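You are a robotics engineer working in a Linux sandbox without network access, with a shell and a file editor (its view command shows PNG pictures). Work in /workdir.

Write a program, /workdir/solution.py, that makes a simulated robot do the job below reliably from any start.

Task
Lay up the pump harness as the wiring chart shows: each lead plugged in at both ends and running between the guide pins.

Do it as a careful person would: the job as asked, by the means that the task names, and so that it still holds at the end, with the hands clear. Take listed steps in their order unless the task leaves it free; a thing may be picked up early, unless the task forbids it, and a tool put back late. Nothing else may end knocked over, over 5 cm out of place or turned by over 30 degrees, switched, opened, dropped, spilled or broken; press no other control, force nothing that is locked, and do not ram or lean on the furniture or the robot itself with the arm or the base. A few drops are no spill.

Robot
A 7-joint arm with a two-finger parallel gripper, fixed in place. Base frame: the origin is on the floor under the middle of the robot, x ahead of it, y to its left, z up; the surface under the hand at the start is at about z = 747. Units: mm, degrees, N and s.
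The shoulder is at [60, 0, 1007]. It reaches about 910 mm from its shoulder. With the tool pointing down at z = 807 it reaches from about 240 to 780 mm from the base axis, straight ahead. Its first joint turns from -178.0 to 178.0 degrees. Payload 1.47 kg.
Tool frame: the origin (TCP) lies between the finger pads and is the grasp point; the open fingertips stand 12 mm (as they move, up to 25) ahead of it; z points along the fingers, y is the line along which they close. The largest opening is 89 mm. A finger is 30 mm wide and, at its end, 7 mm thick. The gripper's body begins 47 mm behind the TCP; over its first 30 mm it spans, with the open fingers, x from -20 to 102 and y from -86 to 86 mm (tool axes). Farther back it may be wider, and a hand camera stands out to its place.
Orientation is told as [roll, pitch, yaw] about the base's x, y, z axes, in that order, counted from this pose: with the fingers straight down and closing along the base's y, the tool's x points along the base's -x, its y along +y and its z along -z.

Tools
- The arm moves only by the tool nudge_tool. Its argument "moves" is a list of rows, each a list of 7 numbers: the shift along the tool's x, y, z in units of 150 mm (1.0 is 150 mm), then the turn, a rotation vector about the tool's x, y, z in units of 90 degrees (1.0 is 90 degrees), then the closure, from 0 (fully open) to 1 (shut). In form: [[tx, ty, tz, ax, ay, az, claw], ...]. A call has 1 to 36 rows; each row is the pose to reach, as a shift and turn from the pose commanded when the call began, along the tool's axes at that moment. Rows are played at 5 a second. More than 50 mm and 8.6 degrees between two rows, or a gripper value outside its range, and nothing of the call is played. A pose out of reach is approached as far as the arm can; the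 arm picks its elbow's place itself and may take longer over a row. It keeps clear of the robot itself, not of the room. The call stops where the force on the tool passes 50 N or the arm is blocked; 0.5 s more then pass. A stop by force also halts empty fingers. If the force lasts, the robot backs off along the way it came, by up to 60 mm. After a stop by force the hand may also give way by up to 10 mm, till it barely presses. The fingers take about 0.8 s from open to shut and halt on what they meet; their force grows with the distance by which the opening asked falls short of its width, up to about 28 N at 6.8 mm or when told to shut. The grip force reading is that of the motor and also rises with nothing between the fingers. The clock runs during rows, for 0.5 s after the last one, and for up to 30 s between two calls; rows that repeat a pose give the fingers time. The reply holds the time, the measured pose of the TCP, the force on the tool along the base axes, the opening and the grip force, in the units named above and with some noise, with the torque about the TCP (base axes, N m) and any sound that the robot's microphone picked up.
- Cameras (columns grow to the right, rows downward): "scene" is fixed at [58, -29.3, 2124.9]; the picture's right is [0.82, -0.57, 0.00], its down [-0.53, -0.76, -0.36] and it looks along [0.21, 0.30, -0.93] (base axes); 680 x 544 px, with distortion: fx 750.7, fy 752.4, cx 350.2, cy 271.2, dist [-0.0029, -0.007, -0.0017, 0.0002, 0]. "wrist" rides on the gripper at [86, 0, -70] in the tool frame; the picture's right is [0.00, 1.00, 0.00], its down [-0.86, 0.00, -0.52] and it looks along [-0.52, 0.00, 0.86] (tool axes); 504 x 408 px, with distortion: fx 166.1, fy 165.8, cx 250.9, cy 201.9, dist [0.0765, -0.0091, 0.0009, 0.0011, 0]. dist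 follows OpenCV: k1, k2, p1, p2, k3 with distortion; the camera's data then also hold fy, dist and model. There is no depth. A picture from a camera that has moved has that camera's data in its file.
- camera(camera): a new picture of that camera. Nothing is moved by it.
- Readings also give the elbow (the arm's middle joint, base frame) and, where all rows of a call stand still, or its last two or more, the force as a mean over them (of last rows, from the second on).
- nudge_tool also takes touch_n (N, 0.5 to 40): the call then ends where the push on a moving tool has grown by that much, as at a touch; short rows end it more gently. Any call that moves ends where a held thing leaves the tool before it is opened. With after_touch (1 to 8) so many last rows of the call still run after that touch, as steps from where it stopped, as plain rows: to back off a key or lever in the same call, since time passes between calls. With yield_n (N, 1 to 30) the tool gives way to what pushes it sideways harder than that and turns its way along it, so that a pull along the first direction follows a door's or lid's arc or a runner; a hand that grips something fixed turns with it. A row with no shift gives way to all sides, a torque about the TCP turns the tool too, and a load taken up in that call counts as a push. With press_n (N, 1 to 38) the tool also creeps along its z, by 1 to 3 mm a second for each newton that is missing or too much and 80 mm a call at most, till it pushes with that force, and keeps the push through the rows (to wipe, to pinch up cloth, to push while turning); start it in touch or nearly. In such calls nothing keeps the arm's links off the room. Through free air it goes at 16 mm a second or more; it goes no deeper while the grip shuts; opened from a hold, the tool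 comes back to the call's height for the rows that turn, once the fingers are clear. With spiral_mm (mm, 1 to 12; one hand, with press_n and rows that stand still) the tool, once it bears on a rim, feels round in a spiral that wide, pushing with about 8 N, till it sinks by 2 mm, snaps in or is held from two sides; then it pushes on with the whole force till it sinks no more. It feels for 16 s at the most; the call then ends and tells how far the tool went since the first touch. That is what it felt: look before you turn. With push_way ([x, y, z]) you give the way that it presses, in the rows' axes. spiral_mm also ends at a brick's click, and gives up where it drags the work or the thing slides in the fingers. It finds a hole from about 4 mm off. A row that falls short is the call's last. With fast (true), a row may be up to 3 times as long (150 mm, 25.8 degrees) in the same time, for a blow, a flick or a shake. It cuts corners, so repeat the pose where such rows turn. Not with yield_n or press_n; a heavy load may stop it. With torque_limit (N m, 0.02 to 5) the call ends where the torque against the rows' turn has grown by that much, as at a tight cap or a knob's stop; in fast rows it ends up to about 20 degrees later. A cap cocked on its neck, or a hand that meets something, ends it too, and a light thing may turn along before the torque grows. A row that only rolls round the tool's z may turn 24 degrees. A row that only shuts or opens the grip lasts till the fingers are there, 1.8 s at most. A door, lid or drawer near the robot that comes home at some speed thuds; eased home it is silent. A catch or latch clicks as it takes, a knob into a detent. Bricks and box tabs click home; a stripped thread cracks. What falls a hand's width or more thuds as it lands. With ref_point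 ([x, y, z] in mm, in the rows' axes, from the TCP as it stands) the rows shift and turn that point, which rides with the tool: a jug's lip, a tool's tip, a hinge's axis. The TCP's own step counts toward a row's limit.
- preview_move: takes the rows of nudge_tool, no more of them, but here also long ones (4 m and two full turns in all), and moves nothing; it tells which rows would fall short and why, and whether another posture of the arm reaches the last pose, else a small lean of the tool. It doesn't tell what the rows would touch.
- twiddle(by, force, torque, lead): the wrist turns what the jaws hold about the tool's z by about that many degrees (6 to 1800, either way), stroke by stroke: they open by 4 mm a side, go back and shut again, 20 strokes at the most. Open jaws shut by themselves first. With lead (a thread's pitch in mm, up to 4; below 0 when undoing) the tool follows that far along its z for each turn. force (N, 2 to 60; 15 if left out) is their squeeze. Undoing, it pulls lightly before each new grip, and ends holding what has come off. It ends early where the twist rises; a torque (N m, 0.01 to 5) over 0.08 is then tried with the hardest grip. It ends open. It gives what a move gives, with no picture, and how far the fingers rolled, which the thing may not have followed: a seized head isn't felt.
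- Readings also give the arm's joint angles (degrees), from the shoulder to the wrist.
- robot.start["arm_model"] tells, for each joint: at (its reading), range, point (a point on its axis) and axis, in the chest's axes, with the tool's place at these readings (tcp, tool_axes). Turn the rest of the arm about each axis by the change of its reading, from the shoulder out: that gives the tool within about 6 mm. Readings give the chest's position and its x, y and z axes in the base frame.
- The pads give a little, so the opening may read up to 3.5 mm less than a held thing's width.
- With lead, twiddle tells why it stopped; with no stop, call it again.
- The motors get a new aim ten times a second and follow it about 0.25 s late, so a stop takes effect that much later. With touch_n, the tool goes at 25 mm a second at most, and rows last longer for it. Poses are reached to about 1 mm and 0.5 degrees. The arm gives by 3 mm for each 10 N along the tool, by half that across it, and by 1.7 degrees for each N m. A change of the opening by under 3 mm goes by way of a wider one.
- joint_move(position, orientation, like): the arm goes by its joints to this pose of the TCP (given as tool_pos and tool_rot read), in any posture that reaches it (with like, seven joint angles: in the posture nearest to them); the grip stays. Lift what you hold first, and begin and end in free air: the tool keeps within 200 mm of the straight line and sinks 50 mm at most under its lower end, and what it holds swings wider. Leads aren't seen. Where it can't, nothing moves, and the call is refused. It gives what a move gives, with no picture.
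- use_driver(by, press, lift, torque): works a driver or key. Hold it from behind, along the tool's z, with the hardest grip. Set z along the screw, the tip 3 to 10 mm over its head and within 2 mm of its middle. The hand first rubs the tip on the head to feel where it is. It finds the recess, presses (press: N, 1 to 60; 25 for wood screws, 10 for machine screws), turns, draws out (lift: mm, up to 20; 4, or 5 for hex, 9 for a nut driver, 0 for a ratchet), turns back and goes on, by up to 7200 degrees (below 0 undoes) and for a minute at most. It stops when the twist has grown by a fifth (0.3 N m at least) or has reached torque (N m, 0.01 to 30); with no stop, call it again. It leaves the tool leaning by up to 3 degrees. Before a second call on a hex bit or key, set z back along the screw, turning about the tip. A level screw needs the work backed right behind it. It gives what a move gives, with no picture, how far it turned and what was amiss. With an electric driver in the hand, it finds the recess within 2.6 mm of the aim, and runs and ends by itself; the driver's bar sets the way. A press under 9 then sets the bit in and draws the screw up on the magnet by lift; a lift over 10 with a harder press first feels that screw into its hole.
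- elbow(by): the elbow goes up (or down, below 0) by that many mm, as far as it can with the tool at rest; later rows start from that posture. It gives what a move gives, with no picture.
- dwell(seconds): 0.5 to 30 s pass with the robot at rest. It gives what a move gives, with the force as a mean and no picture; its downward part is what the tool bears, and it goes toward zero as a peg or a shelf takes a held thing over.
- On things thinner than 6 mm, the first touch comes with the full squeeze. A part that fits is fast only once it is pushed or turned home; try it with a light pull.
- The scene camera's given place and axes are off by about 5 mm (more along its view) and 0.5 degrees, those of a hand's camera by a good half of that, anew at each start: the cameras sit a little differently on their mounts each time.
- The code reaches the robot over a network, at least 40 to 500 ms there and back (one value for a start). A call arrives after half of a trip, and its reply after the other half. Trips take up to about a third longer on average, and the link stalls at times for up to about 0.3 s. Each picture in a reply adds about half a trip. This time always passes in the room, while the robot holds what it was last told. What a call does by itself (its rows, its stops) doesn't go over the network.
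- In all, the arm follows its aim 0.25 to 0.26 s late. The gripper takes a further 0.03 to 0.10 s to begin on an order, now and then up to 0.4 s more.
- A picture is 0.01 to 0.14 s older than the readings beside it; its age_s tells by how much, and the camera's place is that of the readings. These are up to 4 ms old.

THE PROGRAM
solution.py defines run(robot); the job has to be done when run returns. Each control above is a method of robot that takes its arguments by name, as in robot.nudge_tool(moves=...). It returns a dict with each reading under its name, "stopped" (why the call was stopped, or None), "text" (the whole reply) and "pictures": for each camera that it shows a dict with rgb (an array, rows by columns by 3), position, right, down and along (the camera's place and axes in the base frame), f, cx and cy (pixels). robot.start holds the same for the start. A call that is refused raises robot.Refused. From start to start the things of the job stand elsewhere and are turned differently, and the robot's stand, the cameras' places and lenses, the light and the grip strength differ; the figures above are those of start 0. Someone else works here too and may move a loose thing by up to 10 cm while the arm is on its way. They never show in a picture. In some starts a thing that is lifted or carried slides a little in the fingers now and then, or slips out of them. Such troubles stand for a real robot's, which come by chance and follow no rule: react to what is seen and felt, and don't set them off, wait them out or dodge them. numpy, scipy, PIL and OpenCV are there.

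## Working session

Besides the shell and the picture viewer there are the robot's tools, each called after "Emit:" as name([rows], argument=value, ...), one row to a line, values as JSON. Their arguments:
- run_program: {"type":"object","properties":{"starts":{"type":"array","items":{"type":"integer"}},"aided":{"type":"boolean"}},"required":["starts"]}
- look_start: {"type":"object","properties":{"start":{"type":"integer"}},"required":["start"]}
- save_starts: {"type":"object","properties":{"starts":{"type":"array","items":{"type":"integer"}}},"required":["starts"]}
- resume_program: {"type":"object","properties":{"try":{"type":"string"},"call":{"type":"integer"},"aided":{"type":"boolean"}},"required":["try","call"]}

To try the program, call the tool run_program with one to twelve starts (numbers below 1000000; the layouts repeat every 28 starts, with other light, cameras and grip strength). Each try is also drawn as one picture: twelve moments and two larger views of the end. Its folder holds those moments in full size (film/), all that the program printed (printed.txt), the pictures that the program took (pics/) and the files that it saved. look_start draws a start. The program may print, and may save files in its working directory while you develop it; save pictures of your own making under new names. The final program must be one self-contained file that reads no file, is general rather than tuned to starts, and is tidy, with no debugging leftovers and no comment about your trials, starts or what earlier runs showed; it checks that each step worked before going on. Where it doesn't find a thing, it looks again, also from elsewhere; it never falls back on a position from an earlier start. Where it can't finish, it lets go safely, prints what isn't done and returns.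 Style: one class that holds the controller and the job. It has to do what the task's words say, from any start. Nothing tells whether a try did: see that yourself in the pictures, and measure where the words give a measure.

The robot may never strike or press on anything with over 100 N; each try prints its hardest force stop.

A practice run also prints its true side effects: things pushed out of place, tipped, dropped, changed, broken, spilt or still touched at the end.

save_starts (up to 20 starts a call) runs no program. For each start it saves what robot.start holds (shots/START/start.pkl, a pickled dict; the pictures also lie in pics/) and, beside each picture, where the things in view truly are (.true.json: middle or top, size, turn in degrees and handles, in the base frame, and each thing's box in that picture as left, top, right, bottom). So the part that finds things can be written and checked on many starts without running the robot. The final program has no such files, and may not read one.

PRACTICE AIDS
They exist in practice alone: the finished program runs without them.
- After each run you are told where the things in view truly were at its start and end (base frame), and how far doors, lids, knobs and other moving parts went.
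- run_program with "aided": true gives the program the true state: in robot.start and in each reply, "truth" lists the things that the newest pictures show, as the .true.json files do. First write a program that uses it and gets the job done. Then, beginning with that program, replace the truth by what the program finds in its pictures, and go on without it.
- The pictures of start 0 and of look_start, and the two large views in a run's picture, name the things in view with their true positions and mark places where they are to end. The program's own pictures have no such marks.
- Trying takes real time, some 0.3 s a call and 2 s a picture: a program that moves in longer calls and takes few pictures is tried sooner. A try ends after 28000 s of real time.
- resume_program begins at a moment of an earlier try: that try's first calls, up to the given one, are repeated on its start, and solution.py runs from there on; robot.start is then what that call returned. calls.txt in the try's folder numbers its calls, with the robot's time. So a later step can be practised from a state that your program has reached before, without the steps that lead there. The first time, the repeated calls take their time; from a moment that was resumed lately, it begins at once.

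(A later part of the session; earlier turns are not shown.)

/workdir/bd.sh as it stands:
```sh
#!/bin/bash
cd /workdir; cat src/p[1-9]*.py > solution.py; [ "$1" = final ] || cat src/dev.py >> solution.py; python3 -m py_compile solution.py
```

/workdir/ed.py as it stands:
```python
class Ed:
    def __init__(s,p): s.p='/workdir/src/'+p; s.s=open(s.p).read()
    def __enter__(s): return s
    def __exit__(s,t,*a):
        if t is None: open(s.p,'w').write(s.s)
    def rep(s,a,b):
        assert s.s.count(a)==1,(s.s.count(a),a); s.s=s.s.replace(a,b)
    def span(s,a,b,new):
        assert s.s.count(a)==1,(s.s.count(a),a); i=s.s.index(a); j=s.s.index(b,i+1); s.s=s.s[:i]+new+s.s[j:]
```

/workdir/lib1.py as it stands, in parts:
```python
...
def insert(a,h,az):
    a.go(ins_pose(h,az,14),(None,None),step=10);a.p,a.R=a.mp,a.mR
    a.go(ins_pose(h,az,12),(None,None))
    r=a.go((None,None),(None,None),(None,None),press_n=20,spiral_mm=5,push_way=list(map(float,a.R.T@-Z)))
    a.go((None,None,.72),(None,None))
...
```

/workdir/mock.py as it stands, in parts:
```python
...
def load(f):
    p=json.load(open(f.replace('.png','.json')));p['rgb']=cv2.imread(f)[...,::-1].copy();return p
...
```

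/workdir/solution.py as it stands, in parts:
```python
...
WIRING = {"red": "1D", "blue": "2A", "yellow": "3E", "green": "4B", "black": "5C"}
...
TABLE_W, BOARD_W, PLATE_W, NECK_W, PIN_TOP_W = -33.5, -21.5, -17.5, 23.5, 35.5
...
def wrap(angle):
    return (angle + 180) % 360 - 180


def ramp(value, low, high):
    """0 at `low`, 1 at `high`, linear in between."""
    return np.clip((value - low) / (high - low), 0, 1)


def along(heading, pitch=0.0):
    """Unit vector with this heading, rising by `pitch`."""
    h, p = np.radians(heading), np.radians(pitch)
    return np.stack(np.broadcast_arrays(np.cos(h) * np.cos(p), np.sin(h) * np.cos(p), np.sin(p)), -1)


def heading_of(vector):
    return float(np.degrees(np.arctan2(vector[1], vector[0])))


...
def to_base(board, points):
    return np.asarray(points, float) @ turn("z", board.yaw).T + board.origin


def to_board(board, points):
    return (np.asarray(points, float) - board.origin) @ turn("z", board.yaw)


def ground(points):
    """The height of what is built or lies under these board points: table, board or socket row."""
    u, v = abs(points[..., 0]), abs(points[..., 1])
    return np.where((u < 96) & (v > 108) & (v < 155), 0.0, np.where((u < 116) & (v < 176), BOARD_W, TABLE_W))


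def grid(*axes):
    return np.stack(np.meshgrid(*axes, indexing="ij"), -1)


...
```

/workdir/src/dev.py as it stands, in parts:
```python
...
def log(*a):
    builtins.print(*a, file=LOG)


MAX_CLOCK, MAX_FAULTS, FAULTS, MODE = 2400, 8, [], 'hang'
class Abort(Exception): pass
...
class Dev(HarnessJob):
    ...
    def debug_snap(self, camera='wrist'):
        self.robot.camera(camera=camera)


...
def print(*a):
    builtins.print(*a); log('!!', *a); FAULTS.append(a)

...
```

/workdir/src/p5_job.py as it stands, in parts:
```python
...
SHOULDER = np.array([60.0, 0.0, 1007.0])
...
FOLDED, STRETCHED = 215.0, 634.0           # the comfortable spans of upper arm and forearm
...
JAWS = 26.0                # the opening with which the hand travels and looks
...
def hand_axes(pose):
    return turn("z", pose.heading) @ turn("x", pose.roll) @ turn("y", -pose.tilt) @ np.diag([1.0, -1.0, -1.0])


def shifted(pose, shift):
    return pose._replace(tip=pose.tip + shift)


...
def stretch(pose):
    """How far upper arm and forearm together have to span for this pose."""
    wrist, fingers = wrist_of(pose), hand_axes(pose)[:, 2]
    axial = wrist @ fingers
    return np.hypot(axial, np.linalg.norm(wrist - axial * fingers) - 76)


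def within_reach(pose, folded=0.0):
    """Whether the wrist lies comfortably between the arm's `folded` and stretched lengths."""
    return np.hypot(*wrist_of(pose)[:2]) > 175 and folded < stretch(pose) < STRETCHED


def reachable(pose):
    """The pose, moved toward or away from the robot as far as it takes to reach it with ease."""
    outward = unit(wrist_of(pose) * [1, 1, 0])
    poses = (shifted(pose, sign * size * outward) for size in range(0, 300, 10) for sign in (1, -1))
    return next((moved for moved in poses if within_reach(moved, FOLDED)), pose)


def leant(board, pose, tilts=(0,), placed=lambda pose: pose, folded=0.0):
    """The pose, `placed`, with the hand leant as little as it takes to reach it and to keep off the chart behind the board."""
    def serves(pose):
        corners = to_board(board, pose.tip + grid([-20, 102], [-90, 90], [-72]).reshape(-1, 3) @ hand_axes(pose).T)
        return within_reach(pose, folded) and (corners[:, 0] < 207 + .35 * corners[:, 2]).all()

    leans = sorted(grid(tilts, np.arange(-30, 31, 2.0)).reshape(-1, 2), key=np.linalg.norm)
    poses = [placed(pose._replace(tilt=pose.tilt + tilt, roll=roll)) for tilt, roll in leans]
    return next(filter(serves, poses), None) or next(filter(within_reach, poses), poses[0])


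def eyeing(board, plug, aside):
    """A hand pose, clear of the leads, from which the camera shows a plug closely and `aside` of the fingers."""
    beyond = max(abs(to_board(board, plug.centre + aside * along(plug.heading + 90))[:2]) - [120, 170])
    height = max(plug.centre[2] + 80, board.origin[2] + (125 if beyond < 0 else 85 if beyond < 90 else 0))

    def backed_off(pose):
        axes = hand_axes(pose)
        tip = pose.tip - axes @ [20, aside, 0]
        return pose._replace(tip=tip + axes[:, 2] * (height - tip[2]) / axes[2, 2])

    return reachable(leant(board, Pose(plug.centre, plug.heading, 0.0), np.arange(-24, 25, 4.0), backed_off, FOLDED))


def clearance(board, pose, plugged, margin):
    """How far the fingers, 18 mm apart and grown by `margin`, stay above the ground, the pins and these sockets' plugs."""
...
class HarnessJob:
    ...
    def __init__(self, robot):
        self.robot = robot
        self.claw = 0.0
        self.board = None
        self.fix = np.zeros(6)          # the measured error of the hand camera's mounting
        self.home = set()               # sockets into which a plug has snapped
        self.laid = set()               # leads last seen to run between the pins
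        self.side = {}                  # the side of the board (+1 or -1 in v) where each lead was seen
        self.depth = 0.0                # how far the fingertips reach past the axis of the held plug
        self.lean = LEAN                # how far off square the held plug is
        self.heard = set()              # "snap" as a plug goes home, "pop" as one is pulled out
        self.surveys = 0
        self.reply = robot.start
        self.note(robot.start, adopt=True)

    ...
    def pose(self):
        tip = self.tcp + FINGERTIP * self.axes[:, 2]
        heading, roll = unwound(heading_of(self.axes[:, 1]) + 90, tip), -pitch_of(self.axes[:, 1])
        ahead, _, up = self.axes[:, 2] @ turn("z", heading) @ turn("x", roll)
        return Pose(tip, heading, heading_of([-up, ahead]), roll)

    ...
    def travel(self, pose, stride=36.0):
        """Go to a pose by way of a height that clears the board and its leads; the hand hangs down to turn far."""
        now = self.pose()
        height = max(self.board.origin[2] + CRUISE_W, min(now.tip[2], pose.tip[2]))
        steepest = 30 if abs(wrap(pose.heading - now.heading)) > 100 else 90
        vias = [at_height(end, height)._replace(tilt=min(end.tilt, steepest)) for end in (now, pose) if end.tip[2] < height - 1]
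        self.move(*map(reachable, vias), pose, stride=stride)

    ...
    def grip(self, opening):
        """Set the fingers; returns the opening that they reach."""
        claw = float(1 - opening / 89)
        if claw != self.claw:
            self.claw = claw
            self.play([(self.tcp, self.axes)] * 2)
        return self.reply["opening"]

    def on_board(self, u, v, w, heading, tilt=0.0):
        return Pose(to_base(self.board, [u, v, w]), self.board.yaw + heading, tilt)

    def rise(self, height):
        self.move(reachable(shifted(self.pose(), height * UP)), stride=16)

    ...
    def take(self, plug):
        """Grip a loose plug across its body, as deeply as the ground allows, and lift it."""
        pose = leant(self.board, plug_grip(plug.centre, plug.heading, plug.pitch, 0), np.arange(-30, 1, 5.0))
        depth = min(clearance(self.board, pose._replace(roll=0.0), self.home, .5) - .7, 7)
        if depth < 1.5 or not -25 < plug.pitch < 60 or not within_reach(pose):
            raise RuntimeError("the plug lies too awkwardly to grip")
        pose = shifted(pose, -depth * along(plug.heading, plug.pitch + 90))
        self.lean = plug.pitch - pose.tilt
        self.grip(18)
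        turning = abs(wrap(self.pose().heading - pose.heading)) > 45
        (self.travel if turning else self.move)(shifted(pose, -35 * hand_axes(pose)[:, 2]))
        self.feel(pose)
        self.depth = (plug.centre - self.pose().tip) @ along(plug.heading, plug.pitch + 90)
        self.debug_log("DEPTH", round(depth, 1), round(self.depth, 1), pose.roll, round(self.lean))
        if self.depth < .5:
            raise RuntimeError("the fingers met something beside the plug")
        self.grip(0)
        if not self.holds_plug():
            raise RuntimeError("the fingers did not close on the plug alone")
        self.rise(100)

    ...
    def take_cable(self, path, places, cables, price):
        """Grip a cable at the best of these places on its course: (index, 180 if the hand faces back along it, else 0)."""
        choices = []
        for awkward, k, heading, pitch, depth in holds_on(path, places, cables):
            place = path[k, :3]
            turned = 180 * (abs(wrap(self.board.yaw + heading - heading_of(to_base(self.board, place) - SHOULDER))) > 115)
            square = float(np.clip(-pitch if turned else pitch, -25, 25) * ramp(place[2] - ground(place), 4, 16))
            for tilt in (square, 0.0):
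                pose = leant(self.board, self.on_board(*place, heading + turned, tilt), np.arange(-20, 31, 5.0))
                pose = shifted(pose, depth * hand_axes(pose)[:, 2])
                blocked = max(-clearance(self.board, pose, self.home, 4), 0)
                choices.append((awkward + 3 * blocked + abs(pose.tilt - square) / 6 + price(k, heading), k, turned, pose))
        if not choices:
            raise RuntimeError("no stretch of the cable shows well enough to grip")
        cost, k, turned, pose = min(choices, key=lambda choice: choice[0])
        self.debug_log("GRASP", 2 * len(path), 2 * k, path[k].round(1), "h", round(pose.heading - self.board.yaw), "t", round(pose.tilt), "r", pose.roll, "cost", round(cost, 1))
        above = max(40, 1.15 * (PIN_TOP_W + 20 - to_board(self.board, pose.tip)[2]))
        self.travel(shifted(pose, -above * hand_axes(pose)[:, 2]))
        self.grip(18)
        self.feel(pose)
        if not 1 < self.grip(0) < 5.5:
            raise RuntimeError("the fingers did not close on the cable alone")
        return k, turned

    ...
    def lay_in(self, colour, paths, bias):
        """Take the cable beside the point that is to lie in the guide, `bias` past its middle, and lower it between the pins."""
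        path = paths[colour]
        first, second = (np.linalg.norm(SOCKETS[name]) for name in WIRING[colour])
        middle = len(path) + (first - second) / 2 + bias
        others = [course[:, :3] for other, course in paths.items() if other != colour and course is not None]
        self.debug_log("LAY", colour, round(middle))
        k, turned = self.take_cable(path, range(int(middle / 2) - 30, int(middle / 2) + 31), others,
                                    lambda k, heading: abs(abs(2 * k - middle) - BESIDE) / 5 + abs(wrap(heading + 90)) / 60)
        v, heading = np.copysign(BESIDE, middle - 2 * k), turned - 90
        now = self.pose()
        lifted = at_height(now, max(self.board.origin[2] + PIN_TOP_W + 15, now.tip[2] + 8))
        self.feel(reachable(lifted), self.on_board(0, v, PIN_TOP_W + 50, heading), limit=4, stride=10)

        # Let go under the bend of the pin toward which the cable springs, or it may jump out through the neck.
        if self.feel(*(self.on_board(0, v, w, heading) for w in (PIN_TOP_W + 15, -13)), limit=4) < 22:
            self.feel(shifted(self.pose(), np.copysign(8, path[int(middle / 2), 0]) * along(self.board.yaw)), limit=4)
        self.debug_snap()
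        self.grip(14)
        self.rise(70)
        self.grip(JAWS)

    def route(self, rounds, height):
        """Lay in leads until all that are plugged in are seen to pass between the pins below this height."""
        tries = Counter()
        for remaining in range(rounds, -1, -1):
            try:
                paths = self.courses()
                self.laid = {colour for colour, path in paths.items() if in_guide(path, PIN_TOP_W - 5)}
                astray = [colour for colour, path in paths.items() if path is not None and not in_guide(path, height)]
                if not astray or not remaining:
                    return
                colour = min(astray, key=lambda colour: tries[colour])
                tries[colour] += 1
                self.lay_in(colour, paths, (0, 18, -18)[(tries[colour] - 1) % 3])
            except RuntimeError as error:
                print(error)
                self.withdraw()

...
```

View /workdir/v/a.png

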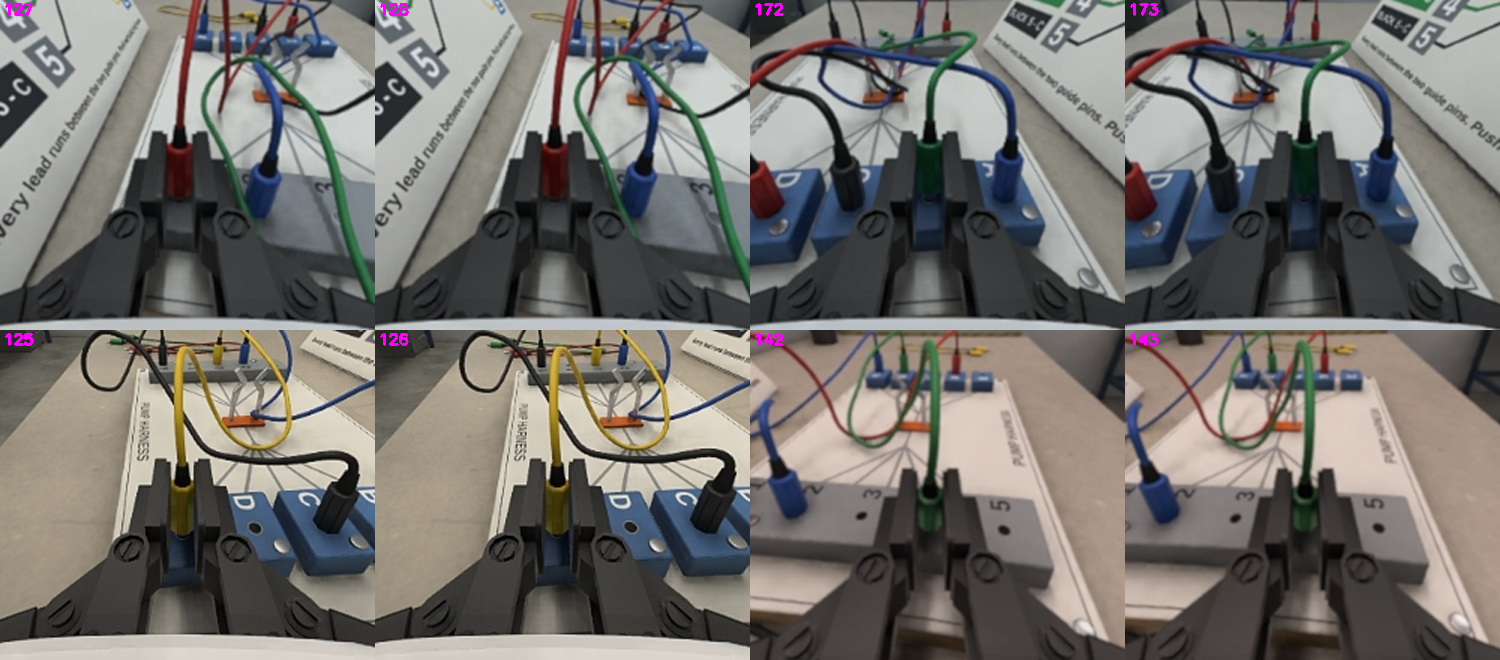

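```bash
cd /workdir && python3 - <<'EOF'
import re,glob
for d in sorted(glob.glob('runs/026_*')):
    L=open(d+'/log.txt').read().split('\n');out=[]
    for i,l in enumerate(L):
        if l.startswith('DEPTH'): out.append('\n  d'+' '.join(l.split()[1:3])+' p'+re.search(r' p (-?\d+)',L[[k for k in range(i) if L[k].startswith('PLUG')][-1]]).group(1)+' '+(re.search(r'ERR (.*) head',L[[k for k in range(i) if L[k].startswith('PLUG')][-1]]) or [0,''])[1])
        if 'press_n' in l:
            z=re.search(r'P: \[[^,]*, [^,]*, ([\d.]+)',l).group(1);w=re.search(r'first touch: (\[[^\]]*\])',l)
            nx=L[i+1] if "22" in L[i+1][:50] and 'touch_n' in L[i+1] else ''
            out.append(' | z%s %s %s%s'%(z,w and w.group(1).replace(' ',''),'SNAP' if 'snap' in l else '',(' push z'+re.search(r'P: \[[^,]*, [^,]*, ([\d.]+)',nx).group(1)+(' SNAP' if 'snap' in nx else '')) if nx else ''))
    print(d,''.join(out))
EOF
```

```text
runs/026_start29 
  d3.9 3.9 p0 along -0.3 side -0.4 z -0.4 | z792.0 [-0.3,0.6,-7.5] SNAP
  d7 7.0 p26 along -0.9 side -0.3 z 1.6 | z791.6 [1.4,-0.8,-7.2] SNAP
  d3.9 3.9 p0 along -0.3 side 0.6 z -0.4 | z792.1 [0.9,-0.5,-7.3] SNAP
  d7 7.0 p26 along 0.8 side 1.2 z 0.3 | z791.3 [-1.2,0.9,-7.7] SNAP
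  d3.9 3.9 p0 along -0.0 side -0.0 z -0.4 | z795.6 [3.6,-1.6,-9.9] SNAP
  d7 7.0 p18 along 0.2 side -1.1 z 1.3 | z797.9 [-4.3,3.3,-5.6]  push z797.8 | z797.6 [-4.0,3.8,-5.7]  push z797.4
  d7 7.0 p19 along -1.2 side -0.5 z 0.4 | z790.8 [1.0,-0.7,-7.2] SNAP
  d3.9 -4.6 p0 along -0.1 side 0.4 z -0.4
  d3.9 -3.5 p0 along -0.4 side 0.8 z -0.4
  d3.9 1.0 p0 along -0.0 side 0.1 z -0.4 | z794.1 [-1.5,0.5,-10.5] SNAP
  d7 7.0 p26 along -0.8 side 0.8 z 1.4 | z796.8 [-1.7,0.6,-7.5] SNAP
  d3.9 3.9 p0 along -0.4 side 0.4 z -0.4 | z793.1 [-0.5,-0.8,-8.6] SNAP
  d7 7.0 p21 along -0.2 side 0.2 z 0.9 | z796.7 [0.4,-0.1,-2.6]  push z793.6 SNAP
runs/026_start38 
  d3.9 3.9 p0 along -0.1 side -0.7 z 0.2 | z793.4 [0.7,1.2,-5.5] SNAP
  d7 7.0 p23 along 0.3 side 0.5 z 1.1 | z794.0 [0.0,2.1,-7.4] SNAP
  d3.9 4.7 p0 along -1.2 side -0.4 z 0.2 | z791.3 [0.5,0.5,-7.8] SNAP
  d7 7.0 p25 along -0.2 side 0.4 z 1.8 | z792.8 [0.0,-1.4,-7.2] SNAP
  d3.9 3.9 p0 along -0.6 side -0.0 z 0.2 | z791.2 [0.0,-0.7,-7.1] SNAP
  d7 7.0 p22 along -0.5 side -0.6 z 0.7 | z796.8 [0.1,0.6,-2.2]  push z795.7 | z795.9 [0.6,0.8,-3.0]  push z794.9
  d7 7.0 p19 along 0.4 side -0.0 z 1.0 | z791.3 [-0.7,1.2,-6.8] SNAP
  d7 0.3 p15 along 0.1 side 0.2 z 1.2
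  d7 6.7 p17 along 0.2 side 0.8 z 2.7 | z795.0 [0.9,-1.5,-2.8]  push z794.6 | z795.0 [-1.0,-0.5,-3.8]  push z794.9
  d7 7.0 p30 along 1.1 side 0.2 z 2.4 | z793.1 [-0.3,2.0,-8.0] SNAP
  d7 7.0 p20 along -1.0 side 0.6 z 0.3 | z792.3 [0.0,-1.5,-7.3] SNAP
  d3.9 3.9 p0 along -0.7 side -0.9 z 0.2 | z791.3 [-0.1,1.0,-7.5] SNAP
  d3.9 3.9 p0 along -1.0 side 0.3 z 0.2 | z791.9 [0.2,-1.0,-7.5] SNAP
runs/026_start46 
  d3.9 3.9 p0 along -1.2 side -1.5 z -0.1 | z796.2 [-2.0,1.2,-3.2]  push z795.0 SNAP
  d7 7.0 p26 along 0.7 side -0.7 z 1.6 | z793.9 [-1.1,0.5,-7.1] SNAP
  d3.9 3.9 p0 along -0.3 side -1.1 z -0.1 | z795.1 [-1.3,2.5,-5.2] SNAP
  d7 7.0 p19 along 0.3 side -0.7 z 0.8 | z792.6 [-1.4,0.6,-6.9] SNAP
  d3.9 3.9 p0 along -1.1 side -0.8 z -0.1 | z791.8 [1.0,-0.5,-7.4] SNAP
  d7 7.0 p22 along 0.6 side -1.0 z 0.4 | z793.1 [-1.0,0.9,-6.4] SNAP
  d3.9 2.1 p0 along -1.6 side -0.5 z -0.1 | z792.2 [-0.6,0.7,-7.0] SNAP
  d7 7.0 p13 along -1.0 side -0.3 z 0.7 | z790.7 [0.1,-0.4,-7.5] SNAP
  d3.9 3.9 p0 along -1.4 side -0.5 z -0.1 | z789.9 [-0.2,0.7,-6.3] SNAP
  d7 7.0 p11 along -1.7 side -0.7 z 0.3 | z789.1 [0.5,-0.2,-6.5] SNAP
runs/026_start49 
  d3.9 3.9 p0 along -0.1 side 0.1 z 0.0 | z792.8 [0.1,0.5,-6.9] SNAP
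  d7 7.0 p14 along -0.2 side 0.0 z 1.0 | z793.4 [1.3,-1.1,-7.7] SNAP
  d3.9 3.9 p0 along -0.4 side -0.4 z 0.0 | z792.1 [1.0,-0.8,-7.0] SNAP
  d7 7.0 p20 along -0.6 side 0.0 z 1.0 | z793.4 [-0.5,0.4,-6.8] SNAP
  d3.9 3.9 p0 along -0.1 side -0.3 z 0.0 | z791.9 [1.0,-0.2,-7.4] SNAP
  d3.9 1.7 p0 along -0.6 side -0.1 z -1.0 | z795.7 [-2.0,1.2,-5.0]  push z795.9 | z796.3 [-1.3,1.1,-4.1]  push z795.9
  d7 7.0 p23 along -0.9 side -0.3 z 0.7 | z792.6 [-0.3,0.5,-6.4] SNAP
```

```bash
cd /workdir && cat > /tmp/e.py <<'EOF'
from ed import Ed
with Ed('p5_job.py') as e:
    e.rep('''def leant(board, pose, tilts=(0,), placed=lambda pose: pose, folded=0.0):''', '''def backed(pose, distance):
    return shifted(pose, -distance * hand_axes(pose)[:, 2])


def leant(board, pose, tilts=(0,), placed=lambda pose: pose, folded=0.0):''')
    e.rep('''        (self.travel if turning else self.move)(shifted(pose, -35 * hand_axes(pose)[:, 2]))''', '''        (self.travel if turning else self.move)(backed(pose, 35))''')
    e.span('''                pose = shifted(pose, depth * hand_axes(pose)[:, 2])
''', '''        if not choices:''', '''                pose = backed(pose, -depth)
                blocked = max(-clearance(self.board, pose, self.home, 4), 0)
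                doubt = sum(np.linalg.norm(place - old) < 15 for old in self.missed) + (stretch(backed(pose, 30)) > STRETCHED + 5)
                cost = awkward + 3 * blocked + 8 * doubt + abs(pose.tilt - square) / 6 + price(k, heading)
                choices.append((cost, k, turned, pose))
''')
    e.span('''        above = max(40, 1.15''', '''        return k, turned''', '''        self.missed.append(path[k, :3])
        self.travel(reachable(backed(pose, max(40, 1.15 * (PIN_TOP_W + 20 - to_board(self.board, pose.tip)[2])))))
        self.grip(18)
        self.feel(backed(pose, 20), pose)
        if not 1 < self.grip(0) < 5.5:
            raise RuntimeError("the fingers did not close on the cable alone")
        self.missed.pop()
''')
    e.rep('''        self.surveys = 0
''', '''        self.missed = []                # places where a cable could not be gripped
        self.surveys = 0
''')
    e.span('''        # Let go under the bend''', '''    def route(''', '''        # The cable is let go under the bend of the pin toward which it springs, and with room to settle there.
        if self.feel(*(self.on_board(0, v, w, heading) for w in (PIN_TOP_W + 15, -13)), limit=4) < 22:
            self.feel(shifted(self.pose(), np.copysign(8, path[int(middle / 2), 0]) * along(self.board.yaw)), limit=4)
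        self.grip(44)
        self.debug_snap()
        self.rise(70)
        self.grip(JAWS)

''')
with Ed('dev.py') as e:
    e.rep("= 2400, 8, [], 'hang'", "= 2400, 8, [], 'full'")
EOF
python3 /tmp/e.py && ./bd.sh && timeout 300 python3 mock.py 024_start4 | tail -3; python3 - <<'EOF'
import pickle,numpy as np,sys
sys.path.insert(0,'/workdir')
from solution import *
import builtins
for pic in (35,98,113,171):
    board,fix,paths,_=pickle.load(open('runs/026_start49/paths%03d.pkl'%pic,'rb'))
    class R: start=dict(tool_pos=[0,0,0],tool_rot=[0,0,0],text='')
    j=Dev(R());j.board=board;j.home=set('2A1D')
    j.debug_log=lambda *a: builtins.print(*a)
    def trav(p): builtins.print('  pre',to_board(board,p.tip).round(),round(stretch(p)))
    def feel(*p,**k): builtins.print('  at',[round(stretch(q)) for q in p]);raise RuntimeError
    j.travel=trav;j.grip=lambda o:3;j.feel=feel
    for n in range(3):
        try: j.lay_in('blue',paths,0)
        except RuntimeError: pass
EOF
```

```text
not done: the green lead is not plugged into 4 and B
1 of 5 leads are plugged in and run between the guide pins
time 2358.000000000003
LAY blue 217
GRASP 448 184 [148.9  39.8 -14.6   0.8] h -43 t -25 r 4.0 cost 10.0
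  pre [140.  12.  59.] 628
  at [634, 628]
LAY blue 217
GRASP 448 168 [138.8  47.2  -4.8   0.9] h -32 t 5 r 26.0 cost 15.8
  pre [117.  25.  58.] 448
  at [466, 474]
LAY blue 217
GRASP 448 270 [143.6 -25.8 -10.8   0.8] h 41 t 5 r -28.0 cost 17.8
  pre [115.  -3.  56.] 452
  at [469, 476]
LAY blue 218
GRASP 450 194 [159.8  38.1 -15.8   0.7] h -45 t -20 r 2.0 cost 8.9
  pre [148.  15.  62.] 625
  at [633, 629]
LAY blue 218
GRASP 450 178 [149.   45.4  -6.9   0.7] h -30 t -20 r 6.0 cost 12.0
  pre [147.  25.  61.] 632
  at [631, 626]
LAY blue 218
GRASP 450 194 [159.8  38.1 -15.8   0.7] h -45 t -20 r 2.0 cost 16.9
  pre [148.  15.  62.] 625
  at [633, 629]
LAY blue 218
GRASP 450 196 [160.2  38.1 -15.9   0.7] h -46 t -20 r 2.0 cost 8.4
  pre [158.  15.  62.] 632
  at [631, 627]
LAY blue 218
GRASP 450 180 [149.5  46.1  -7.7   0.7] h -32 t -20 r 4.0 cost 11.6
  pre [138.  26.  61.] 627
  at [635, 630]
LAY blue 218
GRASP 450 196 [160.2  38.1 -15.9   0.7] h -46 t -20 r 2.0 cost 16.4
  pre [158.  15.  62.] 632
  at [631, 627]
LAY blue 217
GRASP 448 194 [160.4  37.6 -15.7   0.7] h -47 t -20 r 2.0 cost 8.4
  pre [158.  14.  62.] 632
  at [630, 626]
LAY blue 217
GRASP 448 178 [149.5  46.2  -8.3   0.8] h -32 t -20 r 4.0 cost 11.1
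  pre [139.  26.  61.] 627
  at [635, 629]
LAY blue 217
GRASP 448 194 [160.4  37.6 -15.7   0.7] h -47 t -20 r 2.0 cost 16.4
  pre [158.  14.  62.] 632
  at [630, 626]
```

```bash
cd /workdir && cat > /tmp/e.py <<'EOF'
from ed import Ed
with Ed('p5_job.py') as e:
    e.span('''def leant(board''', '''def eyeing(''', '''def off_chart(board, pose):
    """Whether the gripper's body keeps clear of the chart that leans behind the board."""
    corners = to_board(board, pose.tip + grid([-20, 102], [-90, 90], [-72]).reshape(-1, 3) @ hand_axes(pose).T)
    return (corners[:, 0] < 207 + .35 * corners[:, 2]).all()


def leant(board, pose, tilts=(0,), placed=lambda pose: pose, folded=0.0):
    """The pose, `placed`, with the hand leant as little as it takes to reach it and to keep off the chart."""
    leans = sorted(grid(tilts, np.arange(-30, 31, 2.0)).reshape(-1, 2), key=np.linalg.norm)
    poses = [placed(pose._replace(tilt=pose.tilt + tilt, roll=roll)) for tilt, roll in leans]
    return (next((pose for pose in poses if off_chart(board, pose) and within_reach(pose, folded)), None)
            or next(filter(within_reach, poses), poses[0]))


''')
    e.span('''            turned = 180 * (abs(wrap(self.board.yaw + heading''', '''        if not choices:''', '''            outward = heading_of(to_base(self.board, place) - SHOULDER) - self.board.yaw
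            slope = np.clip(pitch, -25, 25) * ramp(place[2] - ground(place), 4, 16)
            for turned, square in ((0, slope), (180, -slope)):
                backward = max(abs(wrap(heading + turned - outward)) - 100, 0)
                for tilt in (square, 0.0) if backward < (45 if place[0] > 100 else 20) else ():
                    pose = leant(self.board, self.on_board(*place, heading + turned, tilt), np.arange(-20, 31, 10.0))
                    pose = backed(pose, -depth)
                    blocked = max(-clearance(self.board, pose, self.home, 4), 0)
                    doubts = (sum(np.linalg.norm(place - old) < 15 for old in self.missed)
                              + (stretch(backed(pose, 30)) > STRETCHED + 5) + 3 * (not off_chart(self.board, backed(pose, depth))))
                    cost = awkward + 3 * blocked + 8 * doubts + (abs(pose.tilt - square) + abs(pose.roll)) / 6 + backward / 15
                    choices.append((cost + price(k, heading), k, turned, pose))
''')
    e.rep('range(int(middle / 2) - 30, int(middle / 2) + 31), others', 'range(int(middle / 2) - 30, int(middle / 2) + 31, 2), others')
EOF
python3 /tmp/e.py && ./bd.sh && cat > t21.py <<'EOF'
import pickle,numpy as np,sys,time,glob
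sys.path.insert(0,'/workdir')
from solution import *
import builtins
for run,pic,col in (('026_start49',35,'blue'),('026_start49',98,'blue'),('026_start38',74,'blue'),('026_start46',140,'blue'),('026_start29',35,'blue'),('026_start29',71,'black'),('026_start38',231,'yellow'),('026_start46',186,'blue')):
    board,fix,paths,_=pickle.load(open('runs/%s/paths%03d.pkl'%(run,pic),'rb'))
    class R: start=dict(tool_pos=[0,0,0],tool_rot=[0,0,0],text='')
    j=Dev(R());j.board=board;j.home=set(''.join(WIRING[c] for c in paths))
    j.debug_log=lambda *a: a[0]=='LAY' or builtins.print(*a,end=' ')
    def trav(p): builtins.print('  pre',to_board(board,p.tip).round(),round(stretch(p)),end=' ')
    def feel(*p,**k): builtins.print('  at',[round(stretch(q)) for q in p],off_chart(board,p[-1]),end=' ');raise RuntimeError
    j.travel=trav;j.grip=lambda o:3;j.feel=feel
    for n in range(2):
        t=time.time()
        try: j.lay_in(col,paths,0)
        except RuntimeError: pass
        builtins.print('%.1fs'%(time.time()-t))
EOF
python3 t21.py
```

```text
GRASP 448 192 [153.4  35.1 -19.3   0.8] h 128 t 0 r -8.0 cost 12.8   pre [144.  28.  67.] 537   at [539, 541] False 0.6s
GRASP 448 176 [144.   43.9  -9.8   0.8] h 143 t 15 r -2.0 cost 13.8   pre [158.  30.  64.] 630   at [611, 607] False 0.6s
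GRASP 450 196 [161.1  36.9 -16.7   0.7] h 132 t 0 r -10.0 cost 15.0   pre [150.  27.  67.] 537   at [541, 543] False 0.7s
GRASP 450 180 [150.5  44.6  -8.    0.7] h 149 t 15 r -4.0 cost 15.5   pre [154.  29.  64.] 625   at [617, 613] False 0.7s
GRASP 448 192 [145.1  31.7 -20.3   0.9] h 130 t 0 r -2.0 cost 9.8   pre [143.  30.  68.] 438   at [428, 428] False 0.5s
GRASP 448 176 [135.6  39.8 -10.3   0.9] h 144 t 25 r -4.0 cost 11.7   pre [159.  17.  59.] 548   at [518, 510] True 0.5s
GRASP 452 242 [177.9 -14.3  -1.4   0.7] h 102 t 6 r -22.0 cost 8.5   pre [155. -26.  60.] 476   at [493, 500] False 0.7s
GRASP 452 258 [179.5 -30.1  -1.6   0.7] h -92 t 4 r 22.0 cost 11.4   pre [155. -24.  60.] 475   at [493, 500] False 0.7s
GRASP 452 238 [165.3  14.5   8.4   0.7] h 92 t 11 r -14.0 cost 7.0   pre [153.   4.  61.] 561   at [569, 574] False 0.5s
GRASP 452 254 [165.1  -0.4   5.    0.7] h -97 t -2 r 12.0 cost 10.7   pre [153.  -1.  63.] 575   at [581, 584] False 0.5s
GRASP 456 260 [-152.9  -35.    32.7    0.7] h -21 t 13 r 0.0 cost 6.4   pre [-159.  -33.   61.] 279   at [277, 277] True 0.1s
GRASP 456 216 [-173.8   -8.9   10.4    0.8] h 86 t -25 r 0.0 cost 7.0   pre [-172.   13.   58.] 395   at [376, 368] True 0.1s
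GRASP 452 236 [ 65.8 -45.5 101.1   0.9] h -83 t 6 r 0.0 cost 2.0   pre [ 65. -42. 130.] 388   at [380, 373] True 0.1s
GRASP 452 196 [ 44.9 -15.2  92.4   0.9] h -33 t 19 r 0.0 cost 3.3   pre [ 37. -10. 120.] 283   at [280, 278] True 0.1s
GRASP 448 180 [44.5 15.9 -1.5  1. ] h 32 t -12 r 0.0 cost 12.7   pre [56. 23. 63.] 542   at [524, 518] True 0.1s
GRASP 448 180 [44.5 15.9 -1.5  1. ] h 32 t -12 r 0.0 cost 20.7   pre [56. 23. 63.] 542   at [524, 518] True 0.1s
```

```bash
cd /workdir && cat > /tmp/e.py <<'EOF'
from ed import Ed
with Ed('p5_job.py') as e:
    e.rep('''np.arange(-20, 31, 10.0))
                    pose = backed(pose, -depth)
''', '''np.arange(-20, 31, 10.0),
                                 lambda pose: backed(pose, -depth))
''')
    e.rep('off_chart(self.board, backed(pose, depth))', 'off_chart(self.board, pose)')
EOF
python3 /tmp/e.py && cat > bd.sh <<'EOF'
#!/bin/bash
cd /workdir
if [ "$1" = final ]; then cat src/p[1-9]*.py | grep -v 'self\.debug_' > solution.py; else cat src/p[1-9]*.py src/dev.py > solution.py; fi
python3 -m py_compile solution.py
EOF
./bd.sh && python3 t21.py | head -8 | cut -c1-140 && timeout 300 python3 mock.py 024_start4 | tail -2
```

```text
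GRASP 448 172 [141.4  45.6  -7.3   0.8] h 146 t 25 r -8.0 cost 13.8   pre [142.  20.  58.] 633   at [631, 625] True 1.2s
GRASP 448 188 [151.2  37.6 -17.    0.8] h 132 t 0 r -8.0 cost 14.6   pre [142.  30.  67.] 538   at [539, 541] True 1.2s
GRASP 450 184 [153.2  42.9 -10.3   0.7] h 146 t 15 r -10.0 cost 15.4   pre [162.  21.  63.] 611   at [597, 594] True 1.2s
GRASP 450 168 [141.5  49.5  -1.9   0.7] h 153 t 15 r 0.0 cost 17.8   pre [137.  39.  63.] 625   at [626, 620] True 1.2s
GRASP 448 192 [145.1  31.7 -20.3   0.9] h 130 t 0 r -6.0 cost 10.4   pre [138.  26.  68.] 417   at [412, 414] True 1.0s
GRASP 448 176 [135.6  39.8 -10.3   0.9] h 144 t 25 r -4.0 cost 11.7   pre [159.  17.  59.] 548   at [518, 510] True 1.1s
GRASP 452 250 [179.1 -22.2  -1.5   0.7] h 95 t 0 r -24.0 cost 9.3   pre [152. -25.  59.] 460   at [481, 490] True 1.4s
GRASP 452 234 [176.   -6.8  -0.7   0.7] h 108 t 1 r -24.0 cost 11.6   pre [151. -16.  59.] 463   at [483, 491] True 1.3s
1 of 5 leads are plugged in and run between the guide pins
time 2375.400000000003
```

Emit:
run_program(starts=[31,35,41,50], aided=true)

```text
start 31: the program ran to its end; ended at 1716 s after 966 calls; force stops 0; side effects: none; picture: runs/028_start31/film.png
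truly, at the start (base frame, mm): red harness lead middle [237.0, 527.0, 743.0]; red harness plug middle [116.0, 470.0, 746.0], turned -55.0 degrees; red harness plug middle [141.0, 433.0, 746.0], turned -55.0 degrees; blue harness lead middle [687.0, 140.0, 743.0]; blue harness plug middle [564.0, 89.0, 746.0], turned -58.0 degrees; blue harness plug middle [587.0, 52.0, 746.0], turned -58.0 degrees; yellow harness lead middle [772.0, -18.0, 743.0]; yellow harness plug middle [638.0, -19.0, 746.0], turned -80.0 degrees; yellow harness plug middle [646.0, -62.0, 746.0], turned -80.0 degrees; green harness lead middle [173.0, 674.0, 743.0]; green harness plug middle [108.0, 557.0, 746.0], turned -19.0 degrees; green harness plug middle [150.0, 542.0, 746.0], turned -19.0 degrees; black harness lead middle [296.0, 464.0, 743.0]; black harness plug middle [193.0, 378.0, 746.0], turned -40.0 degrees; black harness plug middle [227.0, 350.0, 746.0], turned -40.0 degrees; wiring chart middle [716.0, 481.0, 873.0], turned -33.0 degrees
truly, at the end (base frame, mm): red harness lead middle [485.0, 353.0, 801.0]; red harness plug middle [435.0, 485.0, 786.0], turned -174.0 degrees; red harness plug middle [546.0, 214.0, 785.0], turned 37.0 degrees; blue harness lead middle [505.0, 355.0, 804.0]; blue harness plug middle [409.0, 458.0, 785.0], turned -131.0 degrees; blue harness plug middle [626.0, 294.0, 786.0], turned 68.0 degrees; yellow harness lead middle [485.0, 322.0, 813.0]; yellow harness plug middle [382.0, 431.0, 785.0], turned -129.0 degrees; yellow harness plug middle [519.0, 187.0, 786.0], turned -6.0 degrees; green harness lead middle [488.0, 350.0, 823.0]; green harness plug middle [355.0, 404.0, 785.0], turned -89.0 degrees; green harness plug middle [600.0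, 267.0, 786.0], turned 29.0 degrees; black harness lead middle [473.0, 337.0, 814.0]; black harness plug middle [329.0, 377.0, 788.0], turned -172.0 degrees; black harness plug middle [573.0, 240.0, 785.0], turned 33.0 degrees
the fingers did not close on the cable alone
black: the plug lies too awkwardly to grip
black: the plug lies too awkwardly to grip
5 of 5 leads are plugged in and run between the guide pins

start 35: the program ran to its end; ended at 2401 s after 1346 calls; force stops 0; side effects: none; picture: runs/028_start35/film.png
truly, at the start (base frame, mm): red harness lead middle [291.0, 698.0, 743.0]; red harness plug middle [185.0, 616.0, 746.0], turned -43.0 degrees; red harness plug middle [218.0, 586.0, 746.0], turned -43.0 degrees; blue harness lead middle [654.0, 189.0, 743.0]; blue harness plug middle [551.0, 101.0, 746.0], turned -33.0 degrees; blue harness plug middle [588.0, 77.0, 746.0], turned -33.0 degrees; yellow harness lead middle [750.0, -20.0, 743.0]; yellow harness plug middle [618.0, -35.0, 746.0], turned -74.0 degrees; yellow harness plug middle [629.0, -77.0, 746.0], turned -74.0 degrees; green harness lead middle [156.0, 708.0, 743.0]; green harness plug middle [67.0, 609.0, 746.0], turned -33.0 degrees; green harness plug middle [104.0, 585.0, 746.0], turned -33.0 degrees; black harness lead middle [317.0, 516.0, 743.0]; black harness plug middle [221.0, 424.0, 746.0], turned -36.0 degrees; black harness plug middle [256.0, 398.0, 746.0], turned -36.0 degrees
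truly, at the end (base frame, mm): red harness lead middle [478.0, 348.0, 818.0]; red harness plug middle [436.0, 485.0, 785.0], turned -170.0 degrees; red harness plug middle [546.0, 214.0, 785.0], turned 37.0 degrees; blue harness lead middle [514.0, 365.0, 807.0]; blue harness plug middle [626.0, 294.0, 785.0], turned 64.0 degrees; yellow harness lead middle [473.0, 318.0, 817.0]; yellow harness plug middle [518.0, 187.0, 786.0], turned 41.0 degrees; green harness lead middle [495.0, 348.0, 816.0]; green harness plug middle [600.0, 267.0, 786.0], turned 28.0 degrees; black harness lead middle [421.0, 325.0, 785.0]; black harness plug middle [326.0, 286.0, 746.0], turned 61.0 degrees; black harness plug middle [573.0, 240.0, 785.0], turned 34.0 degrees
black: the plug lies too awkwardly to grip
black: the plug lies too awkwardly to grip
black: the plug lies too awkwardly to grip
black: the plug lies too awkwardly to grip
ABORT

start 41: the program ran to its end; ended at 1383 s after 704 calls; force stops 0; side effects: none; picture: runs/028_start41/film.png
truly, at the start (base frame, mm): red harness lead middle [194.0, 698.0, 744.0]; red harness plug middle [108.0, 596.0, 746.0], turned -28.0 degrees; red harness plug middle [148.0, 572.0, 746.0], turned -33.0 degrees; blue harness lead middle [669.0, 218.0, 743.0]; blue harness plug middle [537.0, 201.0, 746.0], turned -73.0 degrees; blue harness plug middle [550.0, 159.0, 746.0], turned -73.0 degrees; yellow harness lead middle [794.0, 181.0, 743.0]; yellow harness plug middle [676.0, 120.0, 746.0], turned -53.0 degrees; yellow harness plug middle [702.0, 85.0, 746.0], turned -53.0 degrees; green harness lead middle [121.0, 608.0, 743.0]; green harness plug middle [-6.0, 567.0, 746.0], turned -63.0 degrees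; green harness plug middle [14.0, 528.0, 746.0], turned -62.0 degrees; black harness lead middle [294.0, 591.0, 743.0]; black harness plug middle [178.0, 541.0, 746.0], turned -70.0 degrees; black harness plug middle [192.0, 499.0, 746.0], turned -70.0 degrees
truly, at the end (base frame, mm): red harness lead middle [408.0, 414.0, 819.0]; red harness plug middle [475.0, 284.0, 786.0], turned 41.0 degrees; red harness plug middle [365.0, 556.0, 786.0], turned -72.0 degrees; blue harness lead middle [434.0, 438.0, 813.0]; blue harness plug middle [338.0, 529.0, 785.0], turned -121.0 degrees; blue harness plug middle [555.0, 365.0, 786.0], turned 82.0 degrees; yellow harness lead middle [401.0, 400.0, 820.0]; yellow harness plug middle [311.0, 502.0, 785.0], turned -124.0 degrees; yellow harness plug middle [449.0, 258.0, 786.0], turned -5.0 degrees; green harness lead middle [411.0, 425.0, 822.0]; green harness plug middle [284.0, 475.0, 787.0], turned -81.0 degrees; green harness plug middle [529.0, 338.0, 785.0], turned 40.0 degrees; black harness lead middle [390.0, 401.0, 822.0]; black harness plug middle [257.0, 448.0, 785.0], turned -85.0 degrees; black harness plug middle [502.0, 311.0, 785.0], turned 41.0 degrees
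5 of 5 leads are plugged in and run between the guide pins

start 50: the program ran to its end; ended at 2011 s after 979 calls; force stops 0; side effects: none; picture: runs/028_start50/film.png
truly, at the start (base frame, mm): red harness lead middle [270.0, 656.0, 743.0]; red harness plug middle [217.0, 534.0, 746.0], turned -14.0 degrees; red harness plug middle [259.0, 523.0, 746.0], turned -14.0 degrees; blue harness lead middle [676.0, 198.0, 743.0]; blue harness plug middle [581.0, 104.0, 746.0], turned -36.0 degrees; blue harness plug middle [616.0, 78.0, 746.0], turned -36.0 degrees; yellow harness lead middle [757.0, 60.0, 743.0]; yellow harness plug middle [649.0, -18.0, 746.0], turned -44.0 degrees; yellow harness plug middle [680.0, -49.0, 746.0], turned -45.0 degrees; green harness lead middle [173.0, 647.0, 743.0]; green harness plug middle [75.0, 556.0, 746.0], turned -37.0 degrees; green harness plug middle [110.0, 529.0, 746.0], turned -37.0 degrees; black harness lead middle [307.0, 462.0, 743.0]; black harness plug middle [199.0, 384.0, 746.0], turned -45.0 degrees; black harness plug middle [230.0, 353.0, 746.0], turned -45.0 degrees
truly, at the end (base frame, mm): red harness lead middle [484.0, 360.0, 813.0]; red harness plug middle [436.0, 485.0, 785.0], turned -173.0 degrees; red harness plug middle [546.0, 214.0, 785.0], turned 39.0 degrees; blue harness lead middle [514.0, 373.0, 807.0]; blue harness plug middle [626.0, 295.0, 786.0], turned 68.0 degrees; yellow harness lead middle [468.0, 326.0, 810.0]; yellow harness plug middle [382.0, 431.0, 785.0], turned -130.0 degrees; yellow harness plug middle [519.0, 187.0, 786.0], turned 119.0 degrees; green harness lead middle [498.0, 344.0, 805.0]; green harness plug middle [356.0, 404.0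, 786.0], turned -86.0 degrees; green harness plug middle [600.0, 267.0, 785.0], turned 28.0 degrees; black harness lead middle [473.0, 332.0, 799.0]; black harness plug middle [330.0, 378.0, 787.0], turned -174.0 degrees; black harness plug middle [572.0, 241.0, 788.0], turned 36.0 degrees
the fingers did not close on the cable alone
the fingers did not close on the cable alone
the fingers did not close on the cable alone
5 of 5 leads are plugged in and run between the guide pins
```

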